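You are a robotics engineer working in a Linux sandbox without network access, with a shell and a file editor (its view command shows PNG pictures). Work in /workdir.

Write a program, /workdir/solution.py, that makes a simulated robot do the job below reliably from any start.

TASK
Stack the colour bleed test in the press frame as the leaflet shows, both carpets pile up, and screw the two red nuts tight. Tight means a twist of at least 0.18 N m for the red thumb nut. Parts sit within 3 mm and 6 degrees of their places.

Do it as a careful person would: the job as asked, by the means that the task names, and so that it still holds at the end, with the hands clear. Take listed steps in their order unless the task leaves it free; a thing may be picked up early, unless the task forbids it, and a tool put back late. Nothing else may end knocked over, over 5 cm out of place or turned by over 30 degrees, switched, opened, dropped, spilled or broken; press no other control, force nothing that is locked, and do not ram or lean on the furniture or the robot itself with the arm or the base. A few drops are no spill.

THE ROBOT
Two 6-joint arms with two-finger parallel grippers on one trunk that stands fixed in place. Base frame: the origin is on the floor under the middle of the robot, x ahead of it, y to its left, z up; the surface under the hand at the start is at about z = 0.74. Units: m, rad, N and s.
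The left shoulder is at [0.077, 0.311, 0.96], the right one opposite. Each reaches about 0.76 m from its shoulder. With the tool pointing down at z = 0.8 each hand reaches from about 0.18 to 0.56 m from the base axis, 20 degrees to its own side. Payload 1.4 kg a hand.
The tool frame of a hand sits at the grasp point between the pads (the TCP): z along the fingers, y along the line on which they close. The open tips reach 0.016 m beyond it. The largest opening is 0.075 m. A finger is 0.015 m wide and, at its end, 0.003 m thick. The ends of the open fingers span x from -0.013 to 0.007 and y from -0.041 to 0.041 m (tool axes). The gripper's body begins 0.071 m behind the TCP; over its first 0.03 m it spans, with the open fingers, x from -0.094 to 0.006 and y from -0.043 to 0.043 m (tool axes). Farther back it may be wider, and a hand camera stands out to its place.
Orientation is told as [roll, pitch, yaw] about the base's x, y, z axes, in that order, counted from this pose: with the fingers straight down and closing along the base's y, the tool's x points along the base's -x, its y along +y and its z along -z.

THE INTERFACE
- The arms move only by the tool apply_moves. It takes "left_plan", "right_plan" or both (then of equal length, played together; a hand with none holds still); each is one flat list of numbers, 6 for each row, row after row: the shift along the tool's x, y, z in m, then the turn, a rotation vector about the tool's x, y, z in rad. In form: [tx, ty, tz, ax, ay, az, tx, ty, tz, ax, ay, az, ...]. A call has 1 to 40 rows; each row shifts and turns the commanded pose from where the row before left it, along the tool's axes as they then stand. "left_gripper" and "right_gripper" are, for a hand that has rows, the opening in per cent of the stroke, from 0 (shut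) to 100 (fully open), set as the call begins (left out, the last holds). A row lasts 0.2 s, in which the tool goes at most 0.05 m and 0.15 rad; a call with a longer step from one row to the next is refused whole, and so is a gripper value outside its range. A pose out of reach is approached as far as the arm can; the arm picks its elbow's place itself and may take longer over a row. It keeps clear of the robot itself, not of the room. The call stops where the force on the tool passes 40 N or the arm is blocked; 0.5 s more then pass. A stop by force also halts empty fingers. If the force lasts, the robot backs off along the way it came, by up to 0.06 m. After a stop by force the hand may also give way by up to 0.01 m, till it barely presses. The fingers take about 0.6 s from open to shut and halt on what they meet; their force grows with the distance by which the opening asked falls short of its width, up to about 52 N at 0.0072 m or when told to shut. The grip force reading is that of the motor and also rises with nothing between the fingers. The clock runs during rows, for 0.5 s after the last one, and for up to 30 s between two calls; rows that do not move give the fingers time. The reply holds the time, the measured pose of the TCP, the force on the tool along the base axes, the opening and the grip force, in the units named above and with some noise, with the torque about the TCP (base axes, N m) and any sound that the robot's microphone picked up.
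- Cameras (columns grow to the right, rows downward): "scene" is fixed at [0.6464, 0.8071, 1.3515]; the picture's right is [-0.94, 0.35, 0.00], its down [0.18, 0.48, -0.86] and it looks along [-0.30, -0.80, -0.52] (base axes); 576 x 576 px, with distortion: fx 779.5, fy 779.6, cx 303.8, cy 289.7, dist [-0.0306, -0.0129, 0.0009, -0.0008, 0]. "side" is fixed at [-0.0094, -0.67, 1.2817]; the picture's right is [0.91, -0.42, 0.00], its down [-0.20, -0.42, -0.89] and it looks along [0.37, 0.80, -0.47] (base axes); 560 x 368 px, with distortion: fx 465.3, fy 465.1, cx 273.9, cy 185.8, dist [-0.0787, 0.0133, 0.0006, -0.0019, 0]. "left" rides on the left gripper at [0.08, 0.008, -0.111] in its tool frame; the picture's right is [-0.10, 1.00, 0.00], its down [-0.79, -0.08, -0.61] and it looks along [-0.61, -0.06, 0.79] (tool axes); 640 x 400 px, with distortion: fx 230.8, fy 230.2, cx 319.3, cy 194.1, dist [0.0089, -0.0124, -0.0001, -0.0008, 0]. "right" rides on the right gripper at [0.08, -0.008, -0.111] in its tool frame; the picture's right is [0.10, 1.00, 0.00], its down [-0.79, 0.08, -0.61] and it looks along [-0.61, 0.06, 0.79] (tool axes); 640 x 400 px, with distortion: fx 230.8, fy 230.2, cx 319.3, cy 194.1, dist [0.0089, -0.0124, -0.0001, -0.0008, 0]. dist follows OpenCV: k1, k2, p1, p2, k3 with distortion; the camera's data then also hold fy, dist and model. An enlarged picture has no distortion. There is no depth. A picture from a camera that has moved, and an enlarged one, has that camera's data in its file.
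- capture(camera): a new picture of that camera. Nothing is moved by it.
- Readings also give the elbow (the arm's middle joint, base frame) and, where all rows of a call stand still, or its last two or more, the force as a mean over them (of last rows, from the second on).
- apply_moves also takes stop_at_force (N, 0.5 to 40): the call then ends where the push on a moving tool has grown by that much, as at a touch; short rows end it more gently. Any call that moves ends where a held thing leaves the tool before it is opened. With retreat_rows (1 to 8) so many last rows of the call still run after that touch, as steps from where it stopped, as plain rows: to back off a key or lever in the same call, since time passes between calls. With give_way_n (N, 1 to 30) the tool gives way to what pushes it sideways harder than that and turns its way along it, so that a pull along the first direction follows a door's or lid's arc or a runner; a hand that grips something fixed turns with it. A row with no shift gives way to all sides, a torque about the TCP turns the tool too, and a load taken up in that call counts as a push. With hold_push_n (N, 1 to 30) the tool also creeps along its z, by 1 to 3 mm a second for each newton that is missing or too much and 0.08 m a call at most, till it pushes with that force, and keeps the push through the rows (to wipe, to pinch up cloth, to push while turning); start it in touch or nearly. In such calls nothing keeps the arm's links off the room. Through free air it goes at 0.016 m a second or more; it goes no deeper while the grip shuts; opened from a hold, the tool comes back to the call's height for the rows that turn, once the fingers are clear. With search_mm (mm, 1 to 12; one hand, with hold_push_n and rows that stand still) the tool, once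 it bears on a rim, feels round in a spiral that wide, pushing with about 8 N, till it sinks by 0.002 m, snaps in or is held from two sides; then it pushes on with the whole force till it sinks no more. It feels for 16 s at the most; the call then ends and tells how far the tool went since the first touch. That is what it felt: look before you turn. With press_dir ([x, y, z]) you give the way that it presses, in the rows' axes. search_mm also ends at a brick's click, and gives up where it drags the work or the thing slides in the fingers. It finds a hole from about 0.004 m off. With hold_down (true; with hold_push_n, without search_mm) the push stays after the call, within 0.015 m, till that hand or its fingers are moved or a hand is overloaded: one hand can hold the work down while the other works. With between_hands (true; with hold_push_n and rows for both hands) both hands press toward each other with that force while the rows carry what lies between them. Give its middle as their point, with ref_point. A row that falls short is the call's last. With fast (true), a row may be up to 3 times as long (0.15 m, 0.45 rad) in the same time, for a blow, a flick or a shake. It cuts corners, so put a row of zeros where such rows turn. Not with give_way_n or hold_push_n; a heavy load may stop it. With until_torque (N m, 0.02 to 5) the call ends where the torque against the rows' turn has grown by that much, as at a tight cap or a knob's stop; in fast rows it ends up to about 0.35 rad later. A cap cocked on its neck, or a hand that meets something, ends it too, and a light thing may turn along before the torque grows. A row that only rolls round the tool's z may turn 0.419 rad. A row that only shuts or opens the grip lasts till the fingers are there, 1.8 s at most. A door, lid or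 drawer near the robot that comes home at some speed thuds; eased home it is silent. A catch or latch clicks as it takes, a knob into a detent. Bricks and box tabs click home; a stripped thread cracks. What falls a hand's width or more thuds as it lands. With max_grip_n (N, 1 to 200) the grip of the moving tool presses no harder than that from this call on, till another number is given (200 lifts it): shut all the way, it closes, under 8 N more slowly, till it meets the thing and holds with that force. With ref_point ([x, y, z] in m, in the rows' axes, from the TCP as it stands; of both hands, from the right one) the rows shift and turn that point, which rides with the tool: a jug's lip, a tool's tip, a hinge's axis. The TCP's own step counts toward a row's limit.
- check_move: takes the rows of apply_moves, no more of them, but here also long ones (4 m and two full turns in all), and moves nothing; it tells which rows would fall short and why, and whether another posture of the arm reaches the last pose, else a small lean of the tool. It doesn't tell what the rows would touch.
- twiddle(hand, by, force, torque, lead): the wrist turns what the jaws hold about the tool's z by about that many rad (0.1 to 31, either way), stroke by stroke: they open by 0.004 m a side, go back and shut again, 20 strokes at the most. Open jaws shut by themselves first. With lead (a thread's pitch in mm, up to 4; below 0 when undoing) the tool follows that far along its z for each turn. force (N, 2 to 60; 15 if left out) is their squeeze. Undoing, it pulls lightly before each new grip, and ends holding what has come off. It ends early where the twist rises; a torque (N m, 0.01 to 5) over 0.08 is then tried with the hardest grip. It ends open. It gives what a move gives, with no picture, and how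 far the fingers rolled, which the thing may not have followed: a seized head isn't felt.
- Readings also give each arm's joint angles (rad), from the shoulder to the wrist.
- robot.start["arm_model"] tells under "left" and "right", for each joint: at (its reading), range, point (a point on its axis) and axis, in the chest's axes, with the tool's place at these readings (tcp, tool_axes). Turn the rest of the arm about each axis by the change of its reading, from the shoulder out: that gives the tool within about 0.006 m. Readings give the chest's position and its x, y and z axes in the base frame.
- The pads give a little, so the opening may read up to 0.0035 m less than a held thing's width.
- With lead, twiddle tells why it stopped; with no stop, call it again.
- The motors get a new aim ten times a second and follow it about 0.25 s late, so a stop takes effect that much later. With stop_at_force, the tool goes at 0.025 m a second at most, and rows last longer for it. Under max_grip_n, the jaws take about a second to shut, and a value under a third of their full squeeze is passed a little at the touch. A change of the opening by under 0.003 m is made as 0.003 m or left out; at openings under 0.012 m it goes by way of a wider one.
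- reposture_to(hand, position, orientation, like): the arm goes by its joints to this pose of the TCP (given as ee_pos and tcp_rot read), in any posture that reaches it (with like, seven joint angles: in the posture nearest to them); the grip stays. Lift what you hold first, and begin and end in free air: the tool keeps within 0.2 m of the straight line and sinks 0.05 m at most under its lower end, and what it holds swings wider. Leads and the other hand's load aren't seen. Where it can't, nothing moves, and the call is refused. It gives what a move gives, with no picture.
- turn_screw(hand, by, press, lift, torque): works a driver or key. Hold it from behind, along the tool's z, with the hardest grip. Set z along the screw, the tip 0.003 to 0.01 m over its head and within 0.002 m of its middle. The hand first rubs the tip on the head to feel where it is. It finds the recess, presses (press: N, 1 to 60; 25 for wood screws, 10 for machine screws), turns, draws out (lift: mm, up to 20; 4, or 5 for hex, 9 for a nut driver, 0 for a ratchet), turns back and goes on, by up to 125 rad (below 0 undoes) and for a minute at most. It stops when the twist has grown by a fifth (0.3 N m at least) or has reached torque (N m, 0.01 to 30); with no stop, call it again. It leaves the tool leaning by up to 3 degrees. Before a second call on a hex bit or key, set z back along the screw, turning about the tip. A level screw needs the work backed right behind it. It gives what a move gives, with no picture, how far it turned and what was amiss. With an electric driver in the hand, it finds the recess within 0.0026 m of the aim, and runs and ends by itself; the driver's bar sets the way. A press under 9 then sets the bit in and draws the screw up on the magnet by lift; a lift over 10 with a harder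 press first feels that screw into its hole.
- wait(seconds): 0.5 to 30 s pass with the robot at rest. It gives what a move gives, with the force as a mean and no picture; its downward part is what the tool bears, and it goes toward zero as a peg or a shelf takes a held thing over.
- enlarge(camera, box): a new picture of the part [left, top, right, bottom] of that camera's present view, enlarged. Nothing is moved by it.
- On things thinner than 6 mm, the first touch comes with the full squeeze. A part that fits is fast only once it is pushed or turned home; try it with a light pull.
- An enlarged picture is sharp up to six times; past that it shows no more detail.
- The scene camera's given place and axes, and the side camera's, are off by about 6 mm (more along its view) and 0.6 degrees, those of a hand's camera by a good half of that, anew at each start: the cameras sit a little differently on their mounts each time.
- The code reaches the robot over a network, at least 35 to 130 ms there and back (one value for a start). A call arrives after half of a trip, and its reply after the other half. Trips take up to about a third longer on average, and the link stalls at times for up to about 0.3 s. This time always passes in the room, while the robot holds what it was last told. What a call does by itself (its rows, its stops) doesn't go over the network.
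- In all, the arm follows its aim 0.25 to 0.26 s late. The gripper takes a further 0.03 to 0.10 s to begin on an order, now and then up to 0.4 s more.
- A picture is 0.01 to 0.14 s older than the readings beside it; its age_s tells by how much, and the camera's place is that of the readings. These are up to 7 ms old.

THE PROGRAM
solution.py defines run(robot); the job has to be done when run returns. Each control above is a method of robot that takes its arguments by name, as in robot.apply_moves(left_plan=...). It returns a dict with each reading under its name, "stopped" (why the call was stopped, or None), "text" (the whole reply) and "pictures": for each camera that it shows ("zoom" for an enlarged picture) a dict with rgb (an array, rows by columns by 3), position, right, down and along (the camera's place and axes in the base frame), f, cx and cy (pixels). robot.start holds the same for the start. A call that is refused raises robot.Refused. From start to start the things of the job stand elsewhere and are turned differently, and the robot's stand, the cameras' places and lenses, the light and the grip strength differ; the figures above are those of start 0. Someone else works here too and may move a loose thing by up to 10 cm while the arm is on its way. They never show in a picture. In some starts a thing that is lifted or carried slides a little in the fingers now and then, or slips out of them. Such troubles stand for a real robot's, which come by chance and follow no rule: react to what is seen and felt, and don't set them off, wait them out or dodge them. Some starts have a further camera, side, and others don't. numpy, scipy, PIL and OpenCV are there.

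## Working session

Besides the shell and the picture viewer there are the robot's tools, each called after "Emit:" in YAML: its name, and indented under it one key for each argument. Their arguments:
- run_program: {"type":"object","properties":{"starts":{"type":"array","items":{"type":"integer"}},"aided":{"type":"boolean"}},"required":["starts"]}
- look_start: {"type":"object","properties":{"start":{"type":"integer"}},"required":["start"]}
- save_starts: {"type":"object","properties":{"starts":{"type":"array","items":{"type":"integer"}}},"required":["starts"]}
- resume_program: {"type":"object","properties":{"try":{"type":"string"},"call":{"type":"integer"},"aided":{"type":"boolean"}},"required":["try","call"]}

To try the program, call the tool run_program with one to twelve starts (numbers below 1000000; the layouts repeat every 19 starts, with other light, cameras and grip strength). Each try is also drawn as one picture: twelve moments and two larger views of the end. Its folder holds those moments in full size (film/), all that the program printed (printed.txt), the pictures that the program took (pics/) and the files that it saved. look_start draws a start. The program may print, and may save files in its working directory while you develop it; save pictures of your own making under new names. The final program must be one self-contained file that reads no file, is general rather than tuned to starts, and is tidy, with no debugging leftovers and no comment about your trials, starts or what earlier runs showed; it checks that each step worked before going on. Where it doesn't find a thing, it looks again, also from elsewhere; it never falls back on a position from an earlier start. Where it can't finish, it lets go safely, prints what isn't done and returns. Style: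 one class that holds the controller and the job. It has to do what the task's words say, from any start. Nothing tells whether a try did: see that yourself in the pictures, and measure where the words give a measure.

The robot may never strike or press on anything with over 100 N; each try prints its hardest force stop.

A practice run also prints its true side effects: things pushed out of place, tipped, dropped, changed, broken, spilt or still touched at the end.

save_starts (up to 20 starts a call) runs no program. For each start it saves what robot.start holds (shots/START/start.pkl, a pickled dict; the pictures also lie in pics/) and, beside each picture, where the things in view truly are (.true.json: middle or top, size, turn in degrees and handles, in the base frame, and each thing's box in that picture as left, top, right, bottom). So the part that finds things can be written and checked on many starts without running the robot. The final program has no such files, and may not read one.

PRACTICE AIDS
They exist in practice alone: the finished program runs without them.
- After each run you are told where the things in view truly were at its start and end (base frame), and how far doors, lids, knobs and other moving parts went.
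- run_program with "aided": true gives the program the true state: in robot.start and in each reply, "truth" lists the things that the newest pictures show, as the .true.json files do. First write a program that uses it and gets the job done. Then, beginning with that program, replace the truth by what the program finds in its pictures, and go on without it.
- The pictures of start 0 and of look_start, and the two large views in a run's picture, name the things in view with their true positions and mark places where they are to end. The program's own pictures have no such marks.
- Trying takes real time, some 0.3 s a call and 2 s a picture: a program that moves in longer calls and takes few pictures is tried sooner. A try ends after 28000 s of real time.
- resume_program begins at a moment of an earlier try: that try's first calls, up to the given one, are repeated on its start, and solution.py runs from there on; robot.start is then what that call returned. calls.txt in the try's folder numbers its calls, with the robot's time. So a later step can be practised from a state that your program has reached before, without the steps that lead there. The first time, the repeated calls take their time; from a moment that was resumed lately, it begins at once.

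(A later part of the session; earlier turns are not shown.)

```bash
cd /workdir; cat core.py
```

```text
"""Stacks the colour bleed test in its press frame and tightens the two thumb nuts.

The arms' readings are some degrees off, so each arm is calibrated on the press frame with its own
hand camera, and every grasp and placement is steered by fitting shape models to fresh pictures.
"""
from types import SimpleNamespace

import cv2
import numpy as np
from scipy.ndimage import maximum_filter1d
from scipy.spatial import ConvexHull
from scipy.spatial.transform import Rotation

# ---------------------------------------------------------------------------------------- geometry

UP = np.array([0.0, 0.0, 1.0])
POINTING_DOWN = np.diag([-1.0, 1.0, -1.0])


def rotation(vector):
    vector = np.asarray(vector, float)
    return Rotation.from_rotvec(vector.reshape(-1, 3)).as_matrix().reshape(vector.shape + (3,))


def rotation_vector(matrix):
    return Rotation.from_matrix(matrix.reshape(-1, 3, 3)).as_rotvec().reshape(matrix.shape[:-1])


def pose(place=(0, 0, 0), axes=np.eye(3)):
    place = np.asarray(place, float)
    result = np.zeros(np.broadcast_shapes(place.shape[:-1], axes.shape[:-2]) + (4, 4))
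    result[..., :3, :3], result[..., :3, 3], result[..., 3, 3] = axes, place, 1
    return result


def turn(axis, angle):
    """Pose that turns about the x (0), y (1) or z (2) axis."""
    return pose(axes=rotation(np.multiply.outer(angle, np.eye(3)[axis])))


def inverse(frame):
    axes = np.swapaxes(frame[..., :3, :3], -1, -2)
    return pose(-(axes @ frame[..., :3, 3:])[..., 0], axes)


def carry(frame, points):
    return points @ np.swapaxes(frame[..., :3, :3], -1, -2) + frame[..., None, :3, 3]


def raised(frame, height):
    return pose(np.multiply.outer(height, UP)) @ frame


def nudged(frame, step):
    return pose(frame[:3, 3] + step[:3], rotation(step[3:]) @ frame[:3, :3])


def offset(frame, origin):
    """Shift and turn, in base axes, that lead from origin to frame."""
    turned = frame[..., :3, :3] @ np.swapaxes(origin[..., :3, :3], -1, -2)
    return np.concatenate([frame[..., :3, 3] - origin[..., :3, 3], rotation_vector(turned)], -1)


def heading(frame):
    return np.arctan2(frame[1, 0], frame[0, 0])


def lean(frame):
    return np.arccos(np.clip(frame[2, 2], -1, 1))


def levelled(frame, height):
    return pose([*frame[:2, 3], height]) @ turn(2, heading(frame))


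def points_of(shape):
    return np.vstack([part.points for part in shape])


def box_around(points, margin):
    low, high = points.min(0) - margin, points.max(0) + margin
    return np.array([(x, y, z) for x in (low[0], high[0]) for y in (low[1], high[1]) for z in (low[2], high[2])])


def hand_pose(place, yaw, tilt=0.0):
    """Fingers down, turned by yaw; tilt leans the wrist over to the camera's side."""
    return pose(place) @ turn(2, yaw) @ pose(axes=POINTING_DOWN) @ turn(1, -np.asarray(tilt))


def camera_pose(picture):
    axes = np.array([picture['right'], picture['down'], picture['along']]).T
    return pose(picture['position'], Rotation.from_matrix(axes).as_matrix())


# -------------------------------------------------------------------------------------- kinematics

def arm_chain(model, chest, side):
    """An arm's joint axes and its tool, with all joints at zero."""
    used = [i for i, (low, high) in enumerate(model['range']) if high > low]
    axes = np.array(model['axis'])[used]
    arm = SimpleNamespace(
        side=side, limits=np.array(model['range'])[used], points=np.array(model['point'])[used] + chest,
        axes=axes / np.linalg.norm(axes, axis=1)[:, None],
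        tool=pose(np.add(model['tcp'], chest), Rotation.from_matrix(np.array(model['tool_axes']).T).as_matrix()))
    arm.tool, arm.points, arm.axes = forward(arm, -np.array(model['at'])[used])
    return arm


def forward(arm, joints):
    """Tool pose, joint points and joint axes at these joint angles."""
    chain, points, axes = pose(np.zeros(joints.shape[:-1] + (3,))), [], []
    for i in range(6):
        points.append(carry(chain, arm.points[i][None])[..., 0, :])
        axes.append(chain[..., :3, :3] @ arm.axes[i])
        turned = rotation(joints[..., i, None] * arm.axes[i])
        chain = chain @ pose(arm.points[i] - turned @ arm.points[i], turned)
    return chain @ arm.tool, np.stack(points, -2), np.stack(axes, -2)


def backward(arm, tool):
    """Joint angles, elbow up, for a tool pose. Out of reach the elbow comes out straight."""
    base, shoulder, elbow, wrist, swivel, roll = arm.points
    upper, fore = elbow[2] - shoulder[2], np.hypot(*(wrist - elbow)[[0, 2]])
    x, z = tool[..., :3, 0], tool[..., :3, 2]
    centre = (tool[..., :3, 3] - abs(arm.tool[1, 3] - base[1]) * z - (arm.tool[0, 3] - roll[0]) * x
              - [base[0], base[1], shoulder[2]])
    azimuth = np.arctan2(centre[..., 1], centre[..., 0])
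    across = np.stack([-np.sin(azimuth), np.cos(azimuth), 0 * azimuth], -1)
    pitch = np.arctan2((z * np.cross(across, UP)).sum(-1), z[..., 2]) % (2 * np.pi)
    out = np.hypot(centre[..., 0], centre[..., 1]) - (shoulder[0] - base[0]) - (swivel[2] - wrist[2]) * np.sin(pitch)
    high = centre[..., 2] - (swivel[2] - wrist[2]) * np.cos(pitch)
    bend = np.arccos(np.clip((out ** 2 + high ** 2 - upper ** 2 - fore ** 2) / (2 * upper * fore), -1, 1))
    second = np.arctan2(out, high) - np.arctan2(fore * np.sin(bend), upper + fore * np.cos(bend))
    third = bend + np.arctan2(elbow[0] - wrist[0], wrist[2] - elbow[2])
    hinge = np.cross(across, z)
    twist = np.arctan2((np.cross(x, hinge) * z).sum(-1), (x * hinge).sum(-1))
    swing = np.arcsin(np.clip((z * across).sum(-1), -1, 1))
    return np.stack([-arm.side * azimuth, second, third, pitch - second - third,
                     np.pi / 2 + arm.side * swing, arm.side * twist], -1)


def joints_for(arm, tool):
    joints = backward(arm, tool)
    return 2 * joints - backward(arm, forward(arm, joints)[0])


def within_reach(arm, joints, margin=0.06):
    return (((joints > arm.limits[:, 0] + margin) & (joints < arm.limits[:, 1] - margin)).all(-1)
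            & (joints[..., 2] > 0.42 + margin) & (joints[..., 2] < 2.6))


def paced(arm, knots, speed):
    """Joint angles, one set a row, along straight legs between knots, with a soft start and end."""
    fine = np.vstack([knots[:1]] + [np.linspace(a, b, 9)[1:] for a, b in zip(knots, knots[1:])])
    tools = forward(arm, fine)[0]
    steps = offset(tools[1:], tools[:-1])
    lengths = np.maximum(np.linalg.norm(steps[:, :3], axis=1) / speed, np.linalg.norm(steps[:, 3:], axis=1) / 0.125)
    along = np.r_[0, np.cumsum(lengths + 1e-9)]
    count = int(np.ceil(along[-1])) + 2 * (along[-1] > 2)
    pace = np.minimum(np.minimum(np.arange(count) + 1, count - np.arange(count)) / 3, 1)
    marks = np.cumsum(pace) / pace.sum() * along[-1]
    return np.stack([np.interp(marks, along, column) for column in fine.T], 1)


def gravity_torques(arm, joints, payload):
    tool, points, axes = forward(arm, joints)
    masses = [(1.2, points[..., 2, :], 2), (1.0, points[..., 3, :], 3),
              (1.1, carry(tool, np.array([[-0.04, 0, -0.13]]))[..., 0, :], 6), (payload, tool[..., :3, 3], 6)]
    torques = np.zeros(joints.shape)
    for mass, place, borne_by in masses:
        levers = (np.cross(UP, place[..., None, :] - points) * axes).sum(-1)
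        torques[..., :borne_by] += (9.81 * np.asarray(mass)[..., None] * levers)[..., :borne_by]
    return torques


MIDDLE_POSTURE = np.array([0.4, 0.7, 1.3, 0.8, 1.5, 0.0])


def corrected(arm, errors, joints, ways, payload):
    """The true tool pose, given the joints' zeros, gains, flex and backlash, and the gripper's and arm's seats."""
    zeros, gains, flex, backlash, seat, foot = np.split(errors, 6, -1)
    true_joints = (joints + zeros + gains * (joints - MIDDLE_POSTURE) + flex * gravity_torques(arm, joints, payload)
                   - backlash * ways)
    foot = pose(arm.points[0] + foot[..., :3], rotation(foot[..., 3:])) @ pose(-arm.points[0])
    return foot @ forward(arm, true_joints)[0] @ pose(seat[..., :3], rotation(seat[..., 3:]))


# ------------------------------------------------------------------------------------------ shapes

NOTHING, DARK, METAL, RED, BLUE, AMBER, FELT, PLAIN, HAND = range(9)


def solid(corners, material, weight=1.0, spacing=0.003, above=-1.0):
    """A convex solid: its planes, and samples of those edges that lie higher than `above`."""
    corners = np.array(corners, float)
    hull = ConvexHull(corners)
    normals, samples = hull.equations[:, :3], [np.zeros((0, 13))]
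    for i, triangle in enumerate(hull.simplices):
        for k, j in enumerate(hull.neighbors[i]):
            if j > i and normals[i] @ normals[j] < 1 - 1e-6:
                a, b = corners[np.delete(triangle, k)]
                length = np.linalg.norm(b - a)
                count = max(1, round(length / spacing))
                shared = np.r_[(b - a) / length, normals[i], normals[j], weight * min(1, 2 * length / count / spacing)]
                samples.append(np.c_[a + np.outer((np.arange(count) + 0.5) / count, b - a), np.tile(shared, (count, 1))])
    samples = np.vstack(samples)
    return SimpleNamespace(points=np.vstack([corners[::1 + len(corners) // 32], samples[::1 + len(samples) // 120, :3]]),
                           planes=np.unique(hull.equations.round(6), axis=0), material=material,
                           edges=samples[(samples[:, 2] > above) & (samples[:, 12] > 0)])


def block(xs, ys, zs, material, **options):
    return solid([(x, y, z) for x in xs for y in ys for z in zs], material, **options)


def slab(half_width, half_length, zs, material, x=0.0, **options):
    return block((x - half_width, x + half_width), (-half_length, half_length), zs, material, **options)


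def drum(radius, zs, material, y=0.0, sides=32, **options):
    angles = np.arange(sides) * 2 * np.pi / sides
    return solid([(radius * np.cos(a), y + radius * np.sin(a), z) for z in zs for a in angles], material, **options)


PLATE_TOP, GUIDE_TOP, THREAD_TOP, STUD_TOP, STUD_Y = 0.015, 0.050, 0.070, 0.086, 0.072
BAR_THICKNESS, PEG_TOP, BAR_TOP = 0.01, 0.028, 0.062
TIP = 0.016
OPENING = 0.075


def frame_shape():
    floor = PLATE_TOP - 0.001
    shape = [slab(0.0412, 0.0891, (0, floor), METAL, spacing=0.005, above=floor - 1e-4)]
    for end in (1, -1):
        shape.append(block((-0.0268, 0.0268), (end * 0.0513, end * 0.0548), (floor, GUIDE_TOP), DARK))
        for side in (1, -1):
            shape.append(block((side * 0.0233, side * 0.0268), (end * 0.0374, end * 0.0548), (floor, GUIDE_TOP), DARK))
        shape.append(drum(0.004, (floor, STUD_TOP - 0.001), METAL, end * STUD_Y, sides=20, weight=0.7))
    return shape


def carpet_shape(colour):
    return [slab(0.0211, 0.0486, (0.0035, 0.009), colour, spacing=0.002), slab(0.022, 0.05, (0, 0.0035), PLAIN, weight=0)]


def plate_shape():
    return [slab(0.022, 0.0496, (0, 0.006), AMBER, spacing=0.002)]


def felt_shape(width=0.044):
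    return [slab(width / 2 - 0.0002, 0.0498, (0, 0.006), FELT, spacing=0.002, above=0.0059)]


def bar_shape():
    top = BAR_THICKNESS
    return [slab(0.0215, 0.0875, (0, top), METAL, above=top - 1e-4),
            drum(0.005, (top, PEG_TOP - 0.001), METAL, sides=20, weight=0.4)] + [
        drum(0.005, (top - 1e-4, top + 5e-5), PLAIN, end * STUD_Y, sides=20, weight=2, above=top) for end in (1, -1)]


def load_shape():
    return [drum(0.025, (0.0004, 0.0396), DARK, sides=64), drum(0.008, (0.0396, 0.0504), DARK),
            drum(0.012, (0.0504, 0.0615), DARK)]


def nut_shape():
    return [drum(0.0137, (0.0063, 0.0195), RED, sides=48, spacing=0.0015), drum(0.009, (0, 0.0063), RED, weight=0.3),
            drum(0.0042, (0.0194, 0.01955), DARK, sides=24, above=0.0195, spacing=0.0015)]


FINGER = [(0.0, -0.004, 0.0, 0.00285), (0.025, -0.026, 0.00035, 0.0075), (0.072, -0.064, 0.003, 0.027)]


def finger_shape(opening, material, margin=0.0, **options):
    """Both fingers. FINGER lists height over the tip, back edge, inner face and outer face."""
    shape = []
    for side in (1, -1):
        rings = [[(x, side * (y + opening / 2), TIP - height + margin) for x in (0.006 + margin, back - margin)
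                  for y in (inner - margin, outer + margin)] for height, back, inner, outer in FINGER]
        shape += [solid(low + high, material, **options) for low, high in zip(rings, rings[1:])]
    return shape


def hand_shape(opening, margin=0.0):
    return finger_shape(opening, HAND, margin, spacing=0.004) + [
        slab(0.035 + margin, opening / 2 + 0.026, (-0.072, -0.056), HAND, x=-0.029, spacing=0.008),
        slab(0.05 + margin, 0.044, (-0.2, -0.071), HAND, x=-0.044, spacing=0.015),
        block((0, 0.097), (-0.021, 0.021), (-0.128, -0.098), HAND, spacing=0.008)]


def distance(shape, points):
    return np.min([(points @ part.planes[:, :3].T + part.planes[:, 3]).max(-1).min(-1) for part in shape], 0)


def clearance(shape, places, scene):
    """The least gap between a shape at each of some poses and a scene of (shape, pose) pairs."""
    gaps, own = np.full(len(places), 0.05), points_of(shape)
    for other, place in scene:
        relative, theirs = inverse(place) @ places, points_of(other)
        moved = carry(relative, own)
        near = ((moved.max(1) > theirs.min(0) - 0.05) & (moved.min(1) < theirs.max(0) + 0.05)).all(1)
        if near.any():
            gaps[near] = np.min([gaps[near], distance(other, moved[near]),
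                                 distance(shape, carry(inverse(relative[near]), theirs))], 0)
    return gaps


# ------------------------------------------------------------------------------------------ vision

EDGE_SIGNS = {AMBER: (0, 0, -1), BLUE: (0, 0, 1), RED: (0, 1, 0), DARK: (-1, 0, 0)}


def prepared(picture, camera):
    """An undistorted picture in channels of brightness, redness and blueness, with its camera."""
    lens = np.array([[picture['f'], 0, picture['cx']], [0, picture.get('fy', picture['f']), picture['cy']], [0, 0, 1]])
    rgb = np.ascontiguousarray(picture['rgb'])
    if picture.get('dist') is not None:
        rgb = cv2.undistort(rgb, lens, np.array(picture['dist'], float))
    red, green, blue = cv2.split(cv2.GaussianBlur(rgb.astype(np.float32), (0, 0), 0.8))
    total = red + green + blue + 30
    channels = cv2.merge([total / 3, 2 * (red - green) / total, 3 * (blue - (red + green) / 2) / total])
    tints = cv2.merge([np.log(total / 3), np.log((red + 8) / (green + 8)), np.log((blue + 8) / (green + 8))])
    return SimpleNamespace(rgb=rgb, channels=channels, tints=tints, focal=lens[[0, 1], [0, 1]], centre=lens[:2, 2],
                           camera=camera)


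def pixels(view, points):
    local = carry(inverse(view.camera), points)
    return local[:, :2] / np.maximum(local[:, 2:], 1e-3) * view.focal + view.centre, local[:, 2]


def inside(view, spots, border=3):
    return ((spots > border) & (spots < np.array(view.rgb.shape[1::-1]) - 1 - border)).all(-1)


def sample(image, spots):
    spots = spots.astype(np.float32)
    return cv2.remap(image, spots[..., 0], spots[..., 1], cv2.INTER_LINEAR, borderMode=cv2.BORDER_REPLICATE)


def cast(view, scene, spots):
    """Depth, material and surface normal met at each pixel, in a scene of (shape, pose) pairs."""
    rays = np.c_[(spots - view.centre) / view.focal, np.ones(len(spots))] @ view.camera[:3, :3].T
    depth, material, normal = np.full(len(rays), np.inf), np.zeros(len(rays), int), np.zeros((len(rays), 3))
    for shape, place in scene:
        eye, local = carry(inverse(place), view.camera[None, :3, 3])[0], rays @ place[:3, :3]
        for part in shape:
            rate = local @ part.planes[:, :3].T + 1e-12
            crossing = -(part.planes @ np.r_[eye, 1]) / rate
            entries = np.where(rate < 0, crossing, -np.inf)
            entry = entries.max(1)
            hit = (entry > 0) & (entry < depth) & (entry < np.where(rate < 0, np.inf, crossing).min(1))
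            depth[hit], material[hit] = entry[hit], part.material
            normal[hit] = part.planes[entries[hit].argmax(1), :3]
    return depth, material, normal


def outline(view, shape, place, others):
    """The edge points of a shape that the view should show, and how they move with the shape's pose."""
    edges = np.vstack([part.edges for part in shape])
    to_eye = carry(inverse(place), view.camera[None, :3, 3]) - edges[:, :3]
    first, second = (to_eye * edges[:, 6:9]).sum(1) > 0, (to_eye * edges[:, 9:12]).sum(1) > 0
    edges = edges[(first != second) | (first & ((edges[:, 6:9] * edges[:, 9:12]).sum(1) < 0.8))]
    points = carry(place, edges[:, :3])
    spots, depth = pixels(view, points)
    along = pixels(view, points + 1e-4 * edges[:, 3:6] @ place[:3, :3].T)[0] - spots
    length = np.linalg.norm(along, axis=1) + 1e-9
    normals = np.c_[-along[:, 1], along[:, 0]] / length[:, None]
    weights = edges[:, 12] * np.clip(length * depth / (1e-4 * view.focal[0]), 0, 1)
    scene = [(shape, place)] + list(others)
    met, material, face = (a.reshape((3, len(spots)) + a.shape[1:]) for a in cast(
        view, scene, np.vstack([spots - 1.5 * normals, spots + 1.5 * normals, spots])))
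    creased = ((face[0] * face[1]).sum(1) < 0.8) & np.isin(material[0], (METAL, FELT))
    keep = (inside(view, spots) & (depth > 0.02) & (met[2] > depth - 0.001) & (material != HAND).all(0)
            & ((material[0] != material[1]) | creased))
    slope = np.c_[normals * view.focal, -(normals * (spots - view.centre)).sum(1)] / depth[:, None]
    slope = slope @ view.camera[:3, :3].T
    return SimpleNamespace(spots=spots[keep], normals=normals[keep], weights=weights[keep], sides=material[:2, keep],
                           jacobian=np.c_[slope, np.cross(points - place[:3, 3], slope)][keep], points=points[keep])


def edge_strengths(view, line, reach):
    """How much each pixel across each outline point looks like the expected edge."""
    steps = np.arange(-reach - 1, reach + 2)[None, :, None] * line.normals[:, None]
    along = line.normals[:, ::-1] * [1, -1]
    strips = sum(sample(view.channels, (line.spots + k * along)[:, None] + steps) for k in (-2, 0, 2)) / 3
    change = strips[:, 2:] - strips[:, :-2]
    change[..., 0] *= 1.7 / (cv2.blur(strips[..., 0], (15, 1))[:, 1:-1] + 10)
    strengths = np.linalg.norm(change, axis=2)
    for material, sign in EDGE_SIGNS.items():
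        for side, way in zip(line.sides, (-1, 1)):
            strengths[side == material] = np.maximum(0, way * change[side == material] @ np.array(sign, np.float32))
    return strengths


def edge_candidates(strengths):
    """Offsets and merits of the four clearest edges across each outline point."""
    middle = strengths[:, 1:-1]
    peaks = np.where((middle > strengths[:, :-2]) & (middle >= strengths[:, 2:]), middle, 0)
    rows, best = np.arange(len(peaks))[:, None], np.argsort(-peaks, 1)[:, :4]
    before, at, after = (strengths[rows, best + k] for k in range(3))
    shift = np.clip(0.5 * (before - after) / np.minimum(before - 2 * at + after, -1e-9), -0.5, 0.5)
    height = peaks[rows, best]
    merit = (height / (height + 0.05)) ** 2 * np.sqrt(height / (height[:, :1] + 1e-9))
    return best + 1 + shift - strengths.shape[1] // 2, merit


def spread(shift, turned, axes=np.eye(3)):
    """Square root of a pose's covariance, from its deviations along and about some axes."""
    result = np.zeros((6, 6))
    result[:3, :3], result[3:, 3:] = axes * shift, axes * turned
    return result


def hunt(view, shape, place, others, doubt):
    """The pose, among many drawn from the doubt about it, whose outline lies best on edges."""
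    line = outline(view, shape, place, others)
    if len(line.spots) < 10:
        return place
    pick, random = slice(None, None, 1 + len(line.spots) // 250), np.random.default_rng(0)
    slopes = line.jacobian[pick] @ doubt
    reach = int(np.clip(3 * np.linalg.norm(slopes, axis=1).max(), 5, 150))
    strengths = edge_strengths(view, line, reach)[pick]
    strengths = strengths / (strengths + 0.15)
    best = np.zeros((1, 6))
    for width in (1.1, 0.4, 0.15):
        tries = best[random.integers(len(best), size=2500)] + random.normal(0, width, (2500, 6))
        slack = 1 + 2 * int(width * reach / 20)
        widened = cv2.blur(maximum_filter1d(strengths, slack, axis=1), (slack + 2, 1))
        found = np.take_along_axis(widened, np.clip((slopes @ tries.T).round().astype(int) + reach, 0, 2 * reach), 1)
        best = tries[np.argsort(0.003 * (tries ** 2).sum(1) - np.average(found, 0, line.weights[pick] + 1e-9))[:12]]
    return nudged(place, doubt @ best[0])


def fit(view, shape, guess, others, doubt):
    """Fits a shape's pose to a view. The score is the share of its outline found on edges."""
    place = hunt(view, shape, guess, others, doubt)
    prior = np.linalg.inv(doubt @ doubt.T)
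    for reach in (7, 4, 2.5):
        line = outline(view, shape, place, others)
        if len(line.spots) < 10:
            return SimpleNamespace(pose=guess, score=0.0, information=np.zeros((6, 6)), line=line)
        offsets, merits = edge_candidates(edge_strengths(view, line, int(1.5 * reach) + 2))
        step, drift = np.zeros(6), offset(place, guess)
        for width in np.geomspace(0.7 * reach, 0.35 * reach, 6):
            odds = merits * np.exp(-0.5 * ((offsets - (line.jacobian @ step)[:, None]) / width) ** 2)
            line.support = odds.sum(1) / (odds.sum(1) + 0.1)
            line.aims = (odds * offsets).sum(1) / (odds.sum(1) + 1e-12)
            pull = line.jacobian.T * line.weights * line.support * 0.2 / width ** 2
            information = pull @ line.jacobian
            step = np.linalg.solve(information + prior, pull @ line.aims - prior @ drift)
        place = nudged(place, step)
    return SimpleNamespace(pose=place, score=np.average(line.support, weights=line.weights + 1e-9),
                           information=information, line=line)


GRID_STEP = 0.003
GRID = np.stack(np.meshgrid(np.arange(0.13, 0.8, GRID_STEP), np.arange(-0.48, 0.48, GRID_STEP), indexing='ij'), -1)


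def top_view(view, height):
    """A view's tints on a level grid at some height, and where on the grid they can be seen."""
    spots, depth = pixels(view, np.c_[GRID.reshape(-1, 2), np.full(GRID[..., 0].size, height)])
    spots, depth = spots.reshape(GRID.shape), depth.reshape(GRID.shape[:2])
    if not hasattr(view, 'free'):
        coarse = np.stack(np.meshgrid(*(np.arange(2, size, 4) for size in view.rgb.shape[1::-1])), -1)
        hidden = cast(view, view.blinds, coarse.reshape(-1, 2))[1].reshape(coarse.shape[:2]) == HAND
        view.free = cv2.resize(1 - cv2.dilate(hidden.astype(np.float32), None), view.rgb.shape[1::-1])
    return sample(view.tints, spots), inside(view, spots) & (depth > 0.02) & (sample(view.free, spots) > 0.9)


def likeness(tints, colour):
    return np.exp(-0.5 * (((tints - colour[0]) / colour[1]) ** 2).sum(-1) ** 2 / 4)


def oblong_probes(half_width, half_length):
    """Probe points within an oblong, and in a group outside each of its sides."""
    marks = np.linspace(-1, 1, 5)
    inner = [(x * (half_width - 0.005), y * (half_length - 0.006)) for x in marks[::2] for y in marks]
    outer = [[(side * (half_width + 0.007), 0.8 * half_length * mark) for mark in marks] for side in (1, -1)] + [
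        [(0.7 * half_width * mark, side * (half_length + 0.007)) for mark in marks] for side in (1, -1)]
    return np.array(inner), np.array(outer), np.radians(np.arange(-90, 90, 4))


def ring_probes(inner_radius, outer_radius):
    ring = np.stack([np.cos(np.arange(16) * np.pi / 8), np.sin(np.arange(16) * np.pi / 8)], 1)
    return ring * inner_radius, ring[None] * outer_radius, np.zeros(1)


def candidates(views, kind, foot, count=4):
    """The places where the views, laid over each other, best show a kind of thing standing at some height."""
    total, weight = np.zeros(GRID.shape[:2]), np.full(GRID.shape[:2], 1e-6)
    for view in views:
        tints, seen = top_view(view, foot + kind.top)
        share = seen / (((GRID - view.camera[:2, 3]) ** 2).sum(-1) + 0.05) ** 2
        total, weight = total + share * likeness(tints - view.table, kind.colour), weight + share
    merged = np.where(weight > 1e-3, total / weight, 0.3).astype(np.float32)
    cells = np.argwhere(cv2.blur(merged * (weight > 1e-3), (7, 7)) > 0.35)[:, ::-1]
    cells = cells[::1 + len(cells) // 30000]
    if not len(cells):
        return []
    inner, outer, yaws = kind.probes
    scores = []
    for yaw in yaws:
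        values = [sample(merged, cells[:, None] + (points @ turn(2, yaw)[:2, :2].T)[:, ::-1] / GRID_STEP).mean(1)
                  for points in [inner, *outer]]
        scores.append(values[0] - 0.5 * np.max(values[1:], 0) - 0.5 * np.mean(values[1:], 0))
    places, best, found = GRID[cells[:, 1], cells[:, 0]], np.max(scores, 0), []
    while len(found) < count and best.max() > 0.25:
        i = best.argmax()
        found.append((best[i], pose([*places[i], foot]) @ turn(2, yaws[np.argmax(scores, 0)[i]])))
        best = np.where(np.linalg.norm(places - places[i], axis=1) < 0.027, 0, best)
    return found
```

```bash
cd /workdir; cat job_a.py job_b.py
```

```text
# --------------------------------------------------------------------------------------------- job

TABLE = 0.74
REST_TOP = 0.012
JOINT_STIFFNESS = np.array([80.0, 80, 80, 40, 20, 20])
ARM_ERRORS = np.r_[[0] * 12, [0, 0.001, 0, 0.015, 0.025, 0], [0.002, 0.001, 0, 0, 0.001, 0], [0] * 9, [0, -0.008, 0]]
ARM_DOUBT = np.r_[[0.03, 0.02, 0.025, 0.04, 0.03, 0.05], [0.007] * 6, [0, 0.002, 0.004, 0.015, 0.015, 0.005],
                  [0.001] * 6, [0.001] * 3, [0.006] * 3, [0.002] * 3, [0.007, 0.007, 0]]
FRAME_DOUBT = np.array([0.05, 0.05, 0.002, 0, 0, 0.2])
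FRAME_VIEWS = [(0, 0, 0, 0.17), (40, 15, 0, 0.16), (20, 25, 0.7, 0.18), (-10, 10, -0.8, 0.18), (-45, -10, 0, 0.14),
               (-45, 35, 0, 0.16), (-90, 5, 0.6, 0.17), (-90, 30, 0, 0.17), (-90, 15, 0, 0.13)]
TABLE_VIEWS = [(0.42, 0.20, 0.96, 0, 10), (0.37, 0.02, 0.95, -70, 15), (0.33, 0.24, 0.95, -90, 5), (0.30, 0.18, 0.94, 0, -8)]


def kind(name, shape, colour, latitude, top, probes, **more):
    return SimpleNamespace(name=name, shape=shape, colour=np.array([colour, latitude]), top=top, probes=probes,
                           hover=points_of(shape)[:, 2].max() + 0.03, **more)


PAD = dict(probes=oblong_probes(0.022, 0.05), width=0.044, grip_foot=0.0, grip_force=14, mass=0.0, symmetry=2,
           grip_yaws=np.radians([90, 270]), grip_shifts=np.arange(-3, 4) * 0.008, feet=(REST_TOP, 0))
ROUND = dict(grip_yaws=np.arange(24) * np.pi / 12, grip_shifts=np.zeros(1), feet=(0,))
FRAME = kind('press frame', frame_shape(), (-0.3, -0.06, 0.16), (1.1, 0.07, 0.055), 0.014, oblong_probes(0.042, 0.09))
LEAFLET = kind('leaflet', [solid([(x, y, z) for x, z in ((0, 0), (0.193, 0.265), (0.193, 0)) for y in (-0.6, 0.6)], PLAIN,
                                 spacing=0.05)], (0.25, -0.06, 0.12), (0.4, 0.07, 0.05), 0.0,
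               (np.array([(x, y) for x in (0.003, 0.009) for y in np.linspace(-0.18, 0.18, 13)]),
                np.array([[(-0.005, y) for y in np.linspace(-0.18, 0.18, 13)]]), np.radians(np.arange(-24, 25, 1.5))))
RED_CARPET = kind('red carpet', carpet_shape(RED), (-0.8, 0.55, 0.16), (0.45, 0.2, 0.09), 0.01, **PAD)
BLUE_CARPET = kind('blue carpet', carpet_shape(BLUE), (-0.7, -0.17, 0.53), (0.5, 0.12, 0.16), 0.01, **PAD)
FELT_PAD = kind('white felt', felt_shape(), (0.3, -0.06, 0.125), (0.3, 0.07, 0.045), 0.006, **PAD)
AMBER_PLATE = kind('amber plate', plate_shape(), (-0.12, 0.17, -0.85), (0.45, 0.15, 0.3), 0.006, **PAD)
BAR = kind('pressure bar', bar_shape(), (0.15, -0.07, 0.17), (0.45, 0.07, 0.06), BAR_THICKNESS, oblong_probes(0.022, 0.088),
           width=0.01, grip_foot=BAR_THICKNESS + 0.003, grip_force=40, mass=0.17, symmetry=2, **ROUND)
LOAD = kind('press load', load_shape(), (-0.95, -0.06, 0.16), (0.4, 0.09, 0.1), 0.04, ring_probes(0.018, 0.034),
            width=0.05, grip_foot=0.012, grip_force=200, mass=0.65, symmetry=24, **ROUND)
NUT = kind('thumb nut', nut_shape(), (-0.4, 0.78, 0.04), (0.45, 0.28, 0.1), 0.02, ring_probes(0.009, 0.021),
           width=0.028, grip_foot=0.004, grip_force=20, mass=0.0, symmetry=24, **ROUND)
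# The leaflet's order: each part, its seat's y and z in the frame, and the height of the guides, studs or peg that take it.
STACK = [(RED_CARPET, 0, PLATE_TOP, GUIDE_TOP), (FELT_PAD, 0, 0.025, GUIDE_TOP), (AMBER_PLATE, 0, 0.031, GUIDE_TOP),
         (BLUE_CARPET, 0, 0.037, GUIDE_TOP), (FELT_PAD, 0, 0.0465, GUIDE_TOP), (BAR, 0, BAR_TOP - BAR_THICKNESS, STUD_TOP),
         (LOAD, 0, BAR_TOP, BAR_TOP + 0.02), (NUT, STUD_Y, THREAD_TOP, STUD_TOP), (NUT, -STUD_Y, THREAD_TOP, STUD_TOP)]
FREE_TURNS = 6.7
TIGHT = 0.35
ATTEMPTS = 8
RAILS = [block((-0.04, 0.04), (end * 0.03, end * 0.04), (0, REST_TOP), PLAIN, spacing=0.01) for end in (1, -1)]


class Trouble(Exception):
    """A step did not work out."""


class BleedTestJob:
    def __init__(self, robot):
        self.robot, self.reading = robot, robot.start
        self.hands = [self.new_hand('left', 1), self.new_hand('right', -1)]
        self.frame = self.frame_guess = None
        self.things = [SimpleNamespace(kind=part, shape=part.shape, target=pose((0, y, z)), entry=rim - z, pose=None,
                                       lost=True, seat=None, turns=0.0) for part, y, z, rim in STACK]
        self.table = ([block((0, 1), (-1, 1), (TABLE - 0.2, TABLE), PLAIN, spacing=1)], np.eye(4))
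        self.trunk = ([block((-0.1, 0.175), (-0.41, 0.41), (0.805, 0.873), HAND, spacing=0.01)], np.eye(4))
        self.furniture = []

    def new_hand(self, name, side):
        start = self.robot.start
        hand = SimpleNamespace(
            name=name, side=side, arm=arm_chain(start['arm_model'][name], start['chest position'], side),
            errors=ARM_ERRORS, sightings=[], ways=np.zeros(6), payload=0.0, held=None, grip=None, opening=OPENING)
        hand.command = hand.goal = self.read_pose(hand)
        hand.joints = joints_for(hand.arm, hand.command)
        hand.mount = hand.stated_mount = inverse(hand.command) @ camera_pose(start['pictures'][name])
        return hand

    # ----------------------------------------------------------------------------- the arms' true poses

    def read_pose(self, hand):
        axes = Rotation.from_euler('xyz', self.reading[hand.name + '_tcp_rot']).as_matrix() @ POINTING_DOWN
        return pose(self.reading[hand.name + '_ee_pos'], axes)

    def note_pose(self, hand, read):
        """Takes over a pose read from the motors, and tells how far the tool has moved."""
        before, hand.joints = hand.joints, joints_for(hand.arm, read)
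        hand.ways = np.clip(hand.ways + (hand.joints - before) / 0.002, -1, 1)
        return np.linalg.norm(read[:3, 3] - forward(hand.arm, before)[0][:3, 3])

    def tool(self, hand, joints=None):
        """Where the tool truly is at these joint readings, or at the present ones."""
        return corrected(hand.arm, hand.errors, hand.joints if joints is None else joints, hand.ways, hand.payload)

    def aim(self, hand, tool):
        """The joint readings that put the tool truly at this pose."""
        joints = wanted = backward(hand.arm, tool)
        for _ in range(4):
            joints = joints + wanted - backward(hand.arm, self.tool(hand, joints))
        return joints

    def calibrate(self):
        """Fits both arms' errors and the frame's pose to all sightings of the frame."""
        doubt, count = np.r_[FRAME_DOUBT, ARM_DOUBT, ARM_DOUBT], len(ARM_DOUBT)
        expected = np.r_[np.zeros(6), ARM_ERRORS, ARM_ERRORS]

        def misfits(errors):
            frames = pose(self.frame_guess[:3, 3] + errors[:, :3], rotation(errors[:, 3:6]) @ self.frame_guess[:3, :3])
            parts = []
            for i, hand in enumerate(self.hands):
                if hand.sightings:
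                    joints, ways, seen, whitening = map(np.array, zip(*hand.sightings))
                    own = errors[:, None, 6 + i * count:6 + (i + 1) * count]
                    found = corrected(hand.arm, own, joints, ways, 0.0) @ hand.mount @ seen
                    parts.append((whitening @ offset(found, frames[:, None])[..., None])[..., 0])
            return np.concatenate(parts, 1)

        scaled = np.r_[offset(self.frame, self.frame_guess), self.hands[0].errors, self.hands[1].errors]
        scaled = (scaled - expected) / np.maximum(doubt, 1e-9)
        for round_ in range(4):
            values = misfits(expected + (scaled + 1e-3 * np.eye(len(doubt) + 1, len(doubt), -1)) * doubt)
            trust = 1 / np.sqrt(1 + (round_ > 1) * (values[0] ** 2).sum(1, keepdims=True) / 25)
            slopes = ((values[1:] - values[0]) * trust).reshape(len(doubt), -1) / 1e-3
            scaled -= np.linalg.solve(slopes @ slopes.T + np.eye(len(doubt)), slopes @ (values[0] * trust).ravel() + scaled)
        frame_step, self.hands[0].errors, self.hands[1].errors = np.split(expected + scaled * doubt, [6, 6 + count])
        self.frame = nudged(self.frame_guess, frame_step)

    # ------------------------------------------------------------------------------------------ moving

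    def note(self, hand, reading):
        self.reading, hand.opening = reading, reading[hand.name + '_gripper_width']
        return self.note_pose(hand, self.read_pose(hand))

    def send(self, hand, commands, opening=None, **options):
        """Leads the commanded pose through these poses. Tells whether the call ran to its end."""
        steps = inverse(np.concatenate([hand.command[None], commands[:-1]])) @ commands
        options[hand.name + '_plan'] = np.c_[steps[:, :3, 3], rotation_vector(steps[:, :3, :3])].ravel().tolist()
        if opening is not None:
            options[hand.name + '_gripper'] = float(np.clip(100 * opening / OPENING, 0, 100))
        self.note(hand, self.robot.apply_moves(**options))
        finished = not self.reading['stopped'] and 'out of reach' not in self.reading['text']
        hand.command = commands[-1] if finished else self.read_pose(hand)
        if hand.held and hand.opening < hand.held.kind.width / 2:
            raise Trouble(f'the {hand.held.kind.name} slipped out of the fingers')
        return finished

    def squeeze(self, hand, opening, **options):
        self.send(hand, hand.command[None], opening, **options)

    def follow(self, hand, path, speed=0.03, **options):
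        """Moves through a list of joint readings, allowing for the sag under the payload."""
        path = np.atleast_2d(path)
        sag = (gravity_torques(hand.arm, path, hand.payload) - gravity_torques(hand.arm, path, 0.0)) / JOINT_STIFFNESS
        knots = np.vstack([joints_for(hand.arm, hand.command), path - sag])
        commands = forward(hand.arm, paced(hand.arm, knots, speed))[0]
        hand.goal = self.tool(hand, path[-1])
        return all(self.send(hand, rows, **options) for rows in np.array_split(commands, 1 + len(commands) // 40))

    def step(self, hand, goal, gain=0.7, speed=0.01, **options):
        """Moves straight to a near goal, making up for a share of the lag behind the last goal."""
        change = offset(goal, hand.goal) + gain * offset(hand.goal, self.tool(hand))
        joints = joints_for(hand.arm, hand.command)
        end = joints + self.aim(hand, nudged(self.tool(hand), change)) - hand.joints
        hand.goal = goal
        return self.send(hand, forward(hand.arm, paced(hand.arm, np.array([joints, end]), speed))[0], **options)

    def wiggle(self, hand, radius):
        """Circles about the commanded pose with a slight twist, so that what the hand holds can slip home."""
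        angles = np.arange(1, 25) * np.pi / 6
        swell = radius * np.minimum(1, 2 * np.sin(angles / 4))
        circle = np.c_[np.cos(angles), np.sin(angles), np.zeros((24, 3)), 3 * np.sin(1.5 * angles)] * swell[:, None]
        self.send(hand, np.array([nudged(hand.command, point) for point in circle]))

    # ------------------------------------------------------------------------------------------ seeing

    def snap(self, hand, points=None):
        """A picture from the hand's camera at rest, enlarged on some points if they are given."""
        for _ in range(4):
            if self.note(hand, self.robot.wait(seconds=0.5)) < 0.0008:
                break
        if points is None:
            picture = self.robot.capture(camera=hand.name)['pictures'][hand.name]
        else:
            lens = self.robot.start['pictures'][hand.name]
            local = carry(inverse(self.tool(hand) @ hand.mount), points)
            spots = local[:, :2] / np.maximum(local[:, 2:], 0.02) * lens['f'] + [lens['cx'], lens['cy']]
            size = np.array(lens['rgb'].shape[1::-1])
            low, high = np.clip(spots.min(0) - 8, 0, size), np.clip(spots.max(0) + 8, 0, size)
            half = size * max(((high - low) / size).max(), 0.4) / 2
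            middle = np.clip((low + high) / 2, half, size - half)
            box = np.r_[middle - half, middle + half].round().astype(int).tolist()
            picture = self.robot.enlarge(camera=hand.name, box=box)['pictures']['zoom']
        self.note_pose(hand, camera_pose(picture) @ inverse(hand.stated_mount))
        return prepared(picture, self.tool(hand) @ hand.mount)

    def close_up(self, hand, shape, place, margin):
        return self.snap(hand, carry(place, box_around(points_of(shape), margin)))

    def overview(self, hand):
        """A whole picture, ready to be searched for things."""
        view = self.snap(hand)
        view.blinds = [(hand_shape(hand.opening, 0.004), self.tool(hand)), self.trunk]
        tints, seen = top_view(view, TABLE)
        bare = seen & (abs(GRID[..., 0] - 0.39) < 0.11) & (abs(GRID[..., 1]) < 0.33)
        view.table = np.median(tints[bare if bare.sum() > 500 else seen], 0)
        return view

    def place_of(self, thing):
        for hand in self.hands:
            if hand.held is thing:
                return self.tool(hand) @ hand.grip
        if thing.seat is not None:
            return self.frame @ thing.seat
        return None if thing.lost else thing.pose

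    def parts(self, without=None):
        """Shapes and poses of the frame and of all parts whose places are known."""
        listed = [(FRAME, FRAME.shape, self.frame)] + [(t, t.shape, self.place_of(t)) for t in self.things]
        return [(shape, place) for item, shape, place in listed if item is not without and place is not None]

    def blinds(self, hand, without):
        """All that can hide a thing from the hand's camera."""
        return self.parts(without) + [self.trunk, (hand_shape(hand.opening, 0.0015), self.tool(hand))]

    def sight_fingers(self, hand):
        """Where the fingers lie from where the camera's mount puts them, in tool axes."""
        shape = finger_shape(hand.opening, DARK, spacing=0.0015, above=-0.04)
        view = self.snap(hand, carry(self.tool(hand), box_around(np.vstack([part.edges[:, :3] for part in shape]), 0.004)))
        found = fit(view, shape, self.tool(hand), [], spread([0.003] * 3, [0.003] * 3))
        return (inverse(self.tool(hand)) @ found.pose)[:3, 3]

    # ------------------------------------------------------------------------------------- first looks

    def park(self, hand):
        self.follow(hand, self.aim(hand, hand_pose((0.24, 0.40 * hand.side, 0.98), 0.3 * hand.side)))

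    def station(self, hand, place, yaw, tilt, sight=(0, 0, 0)):
        """Goes where a line of sight from the tool meets a place, leaning over further if the reach needs it."""
        for more in range(0, 31, 5):
            turned = hand_pose(place, np.radians(yaw) * hand.side, np.radians(tilt + more))
            away = turned[:3, :3] @ [sight[0], sight[1] * hand.side, 1]
            joints = self.aim(hand, pose(away * sight[2] / away[2]) @ turned)
            if within_reach(hand.arm, joints):
                return self.follow(hand, joints)
        return False

    def tour(self, hand):
        """Yields views of the table from several places."""
        for x, y, z, yaw, tilt in TABLE_VIEWS:
            if self.station(hand, (x, y * hand.side, z), yaw, tilt):
                yield self.overview(hand)

    def find_frame(self, hand):
        for view in self.tour(hand):
            fits = [fit(view, FRAME.shape, place, view.blinds, spread([0.012] * 3, [0.04, 0.04, 0.08]))
                    for _, place in candidates([view], FRAME, TABLE)]
            best = max(fits, key=lambda found: found.score, default=None)
            if best and best.score > 0.7:
                return best.pose
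        raise Trouble(f'the {hand.name} camera did not find the press frame')

    def learn_arm(self, hand):
        """Looks at the frame from several sides, to calibrate the arm and its camera."""
        fingers, expected = [], self.find_frame(hand)
        if self.frame is None:
            self.frame = self.frame_guess = levelled(expected, TABLE)
        if abs(offset(expected, self.frame)[5]) > np.pi / 2:
            expected = expected @ turn(2, np.pi)
        for yaw, tilt, aside, height in FRAME_VIEWS:
            if not self.station(hand, [*expected[:2, 3], TABLE], yaw, tilt, (0.3, aside, height)):
                continue
            wide = 1 / (1 + len(hand.sightings)) ** 0.6
            view = self.close_up(hand, FRAME.shape, expected, 0.02 * wide)
            found = fit(view, FRAME.shape, expected, self.blinds(hand, FRAME), spread([0.012 * wide] * 3, [0.04 * wide] * 3))
            if found.score > 0.7:
                covariance = np.linalg.inv(found.information + np.eye(6)) + np.diag([0.0003 ** 2] * 3 + [0.002 ** 2] * 3)
                hand.sightings.append((hand.joints, hand.ways, inverse(view.camera) @ found.pose,
                                       np.linalg.inv(np.linalg.cholesky(covariance))))
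                self.calibrate()
                expected = self.frame
            if len(fingers) < 3:
                fingers.append(self.sight_fingers(hand))
        if len(hand.sightings) < 4:
            raise Trouble(f'the {hand.name} camera could not make out the press frame')
        hand.mount = pose(-np.median(fingers, 0)) @ hand.mount
        self.calibrate()

    def survey(self):
        """Calibrates the arms, and notes where the parts, their rests and the leaflet stand."""
        views = []
        for hand in self.hands:
            self.park(hand)
        for hand in self.hands:
            self.learn_arm(hand)
            views += self.tour(hand)
            self.park(hand)
        self.furniture = [(LEAFLET.shape, place) for _, place in candidates(views, LEAFLET, TABLE, 1)]
        for thing in self.things:
            for place in self.likely_places(thing, views, thing.kind.feet[:1])[:1]:
                thing.pose, thing.lost = place, False
                if thing.kind.feet[0] == REST_TOP:
                    self.furniture.append((RAILS, raised(place, -REST_TOP)))
        left, right = self.things[-2:]
        if not right.lost and left.pose[1, 3] < right.pose[1, 3]:
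            left.pose, right.pose = right.pose, left.pose

    def likely_places(self, thing, views, feet):
        """Places that look like the thing and are taken neither by another part nor by the leaflet."""
        found = sorted((item for foot in feet for item in candidates(views, thing.kind, TABLE + foot)), key=lambda item: -item[0])
        taken = self.parts(thing) + [item for item in self.furniture if item[0] is not RAILS]
        return [place for _, place in found
                if all(distance(shape, carry(inverse(other), raised(place, 0.003)[None, :3, 3])) > 0.005 for shape, other in taken)]

    # ---------------------------------------------------------------------------------------- planning

    def obstacles(self, without=None):
        return self.parts(without) + self.furniture + [self.table, self.trunk]

    def strain(self, hand, tools, opening, thing, heights):
        """How awkward each tool pose is for reach and for room; infinite where it cannot be taken."""
        flat = tools.reshape(-1, 4, 4)
        joints = self.aim(hand, np.stack([raised(flat, height) for height in heights]))
        able = within_reach(hand.arm, joints, 0.03).all(0)
        slack = np.minimum(joints - hand.arm.limits[:, 0], hand.arm.limits[:, 1] - joints).min(-1)
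        slack = np.minimum(slack, joints[..., 2] - 0.42).min(0)
        shape, scene, gaps = hand_shape(opening), self.obstacles(thing), np.zeros(len(flat))
        if able.any():
            gaps[able] = np.minimum(clearance(shape[:4], raised(flat[able], 0.01), scene), clearance(shape[4:], flat[able], scene))
        cost = 0.06 / np.clip(slack, 0.01, 0.4) + 0.006 / np.clip(gaps, 0.001, 0.015)
        return np.where(able & (gaps > 0.001), cost, np.inf).reshape(tools.shape[:-2])

    def plan(self, thing, source, target, entry):
        """The easiest hand and grasp that take a thing from one pose to another, or None.

        A symmetric thing may arrive in several ways; `spin` tells which.
        """
        part, plans = thing.kind, []
        yaws, tilts, shifts = np.meshgrid(part.grip_yaws, np.radians(np.arange(-20, 46, 5)), part.grip_shifts, indexing='ij')
        tips = np.maximum(0.006 * np.sin(tilts), -0.004 * np.sin(tilts))
        grasps = turn(2, yaws) @ hand_pose(np.stack([shifts, 0 * shifts, part.grip_foot + tips], -1), 0.0, tilts) @ pose((-0.001, 0, -TIP))
        habit = (tilts - 0.3) ** 2 + (shifts / 0.03) ** 2
        for hand in self.hands:
            taking = habit + self.strain(hand, source @ grasps, min(part.width + 0.02, OPENING), thing, (0, part.hover))
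            leaving = self.strain(hand, target @ grasps, part.width + 0.012, thing, (0, entry + 0.025))
            for k in range(part.symmetry):
                cost = taking + np.roll(leaving, -k * len(grasps) // part.symmetry, 0)
                best = np.unravel_index(cost.argmin(), cost.shape)
                plans.append(SimpleNamespace(cost=cost[best], hand=hand, grasp=grasps[best], spin=turn(2, 2 * np.pi * k / part.symmetry)))
        best = min(plans, key=lambda plan: plan.cost)
        return best if np.isfinite(best.cost) else None

    def free_spots(self, thing, near):
        """Poses on the table with room round them, the nearest first."""
        x, y, yaw = np.meshgrid(np.arange(0.26, 0.52, 0.02), np.arange(-0.3, 0.31, 0.02), np.arange(4) * np.pi / 4)
        spots = pose(np.stack([x, y, np.full(x.shape, TABLE)], -1).reshape(-1, 3)) @ turn(2, yaw.ravel())
        spots = spots[clearance(thing.shape, spots, self.parts(thing) + self.furniture) > 0.025]
        return spots[np.argsort(np.linalg.norm(spots[:, :2, 3] - near[:2], axis=1))]

    def make_room(self, hand):
        other = self.hands[hand is self.hands[0]]
        if other.side * self.tool(other)[1, 3] < 0.35:
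            self.park(other)

    def travel(self, hand, goal, **options):
        """Goes to a pose in free air, over the lowest arch that keeps the hand and what it holds clear."""
        self.make_room(hand)
        ends, scene, routes = np.array([self.tool(hand), goal]), self.obstacles(hand.held), []
        for rise in np.arange(0, 0.17, 0.02):
            tops = raised(ends, np.maximum(0, ends[:, 2, 3].min() + rise - ends[:, 2, 3]))
            knots = np.clip(self.aim(hand, np.array([ends[0], *tops, goal])), *(hand.arm.limits + [0.02, -0.02]).T)
            tools = self.tool(hand, paced(hand.arm, knots, 0.012))
            gaps = clearance(hand_shape(hand.opening), tools, scene)
            if hand.held:
                gaps = np.minimum(gaps, clearance(hand.held.shape, tools @ hand.grip, scene))
            away = np.linalg.norm(tools[:, None, :2, 3] - ends[:, :2, 3], axis=2)
            wanted = np.minimum(0.022, (gaps[[0, -1]] - 0.003 + 0.25 * away).min(1))
            routes.append((min(0, (gaps - wanted).min()), -rise, knots))
            if routes[-1][0] == 0:
                break
        self.follow(hand, max(routes, key=lambda route: route[:2])[2][1:], **options)
        if np.linalg.norm(offset(self.tool(hand), goal)[:3]) > 0.025:
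            raise Trouble(f'the {hand.name} hand was stopped on its way')
```

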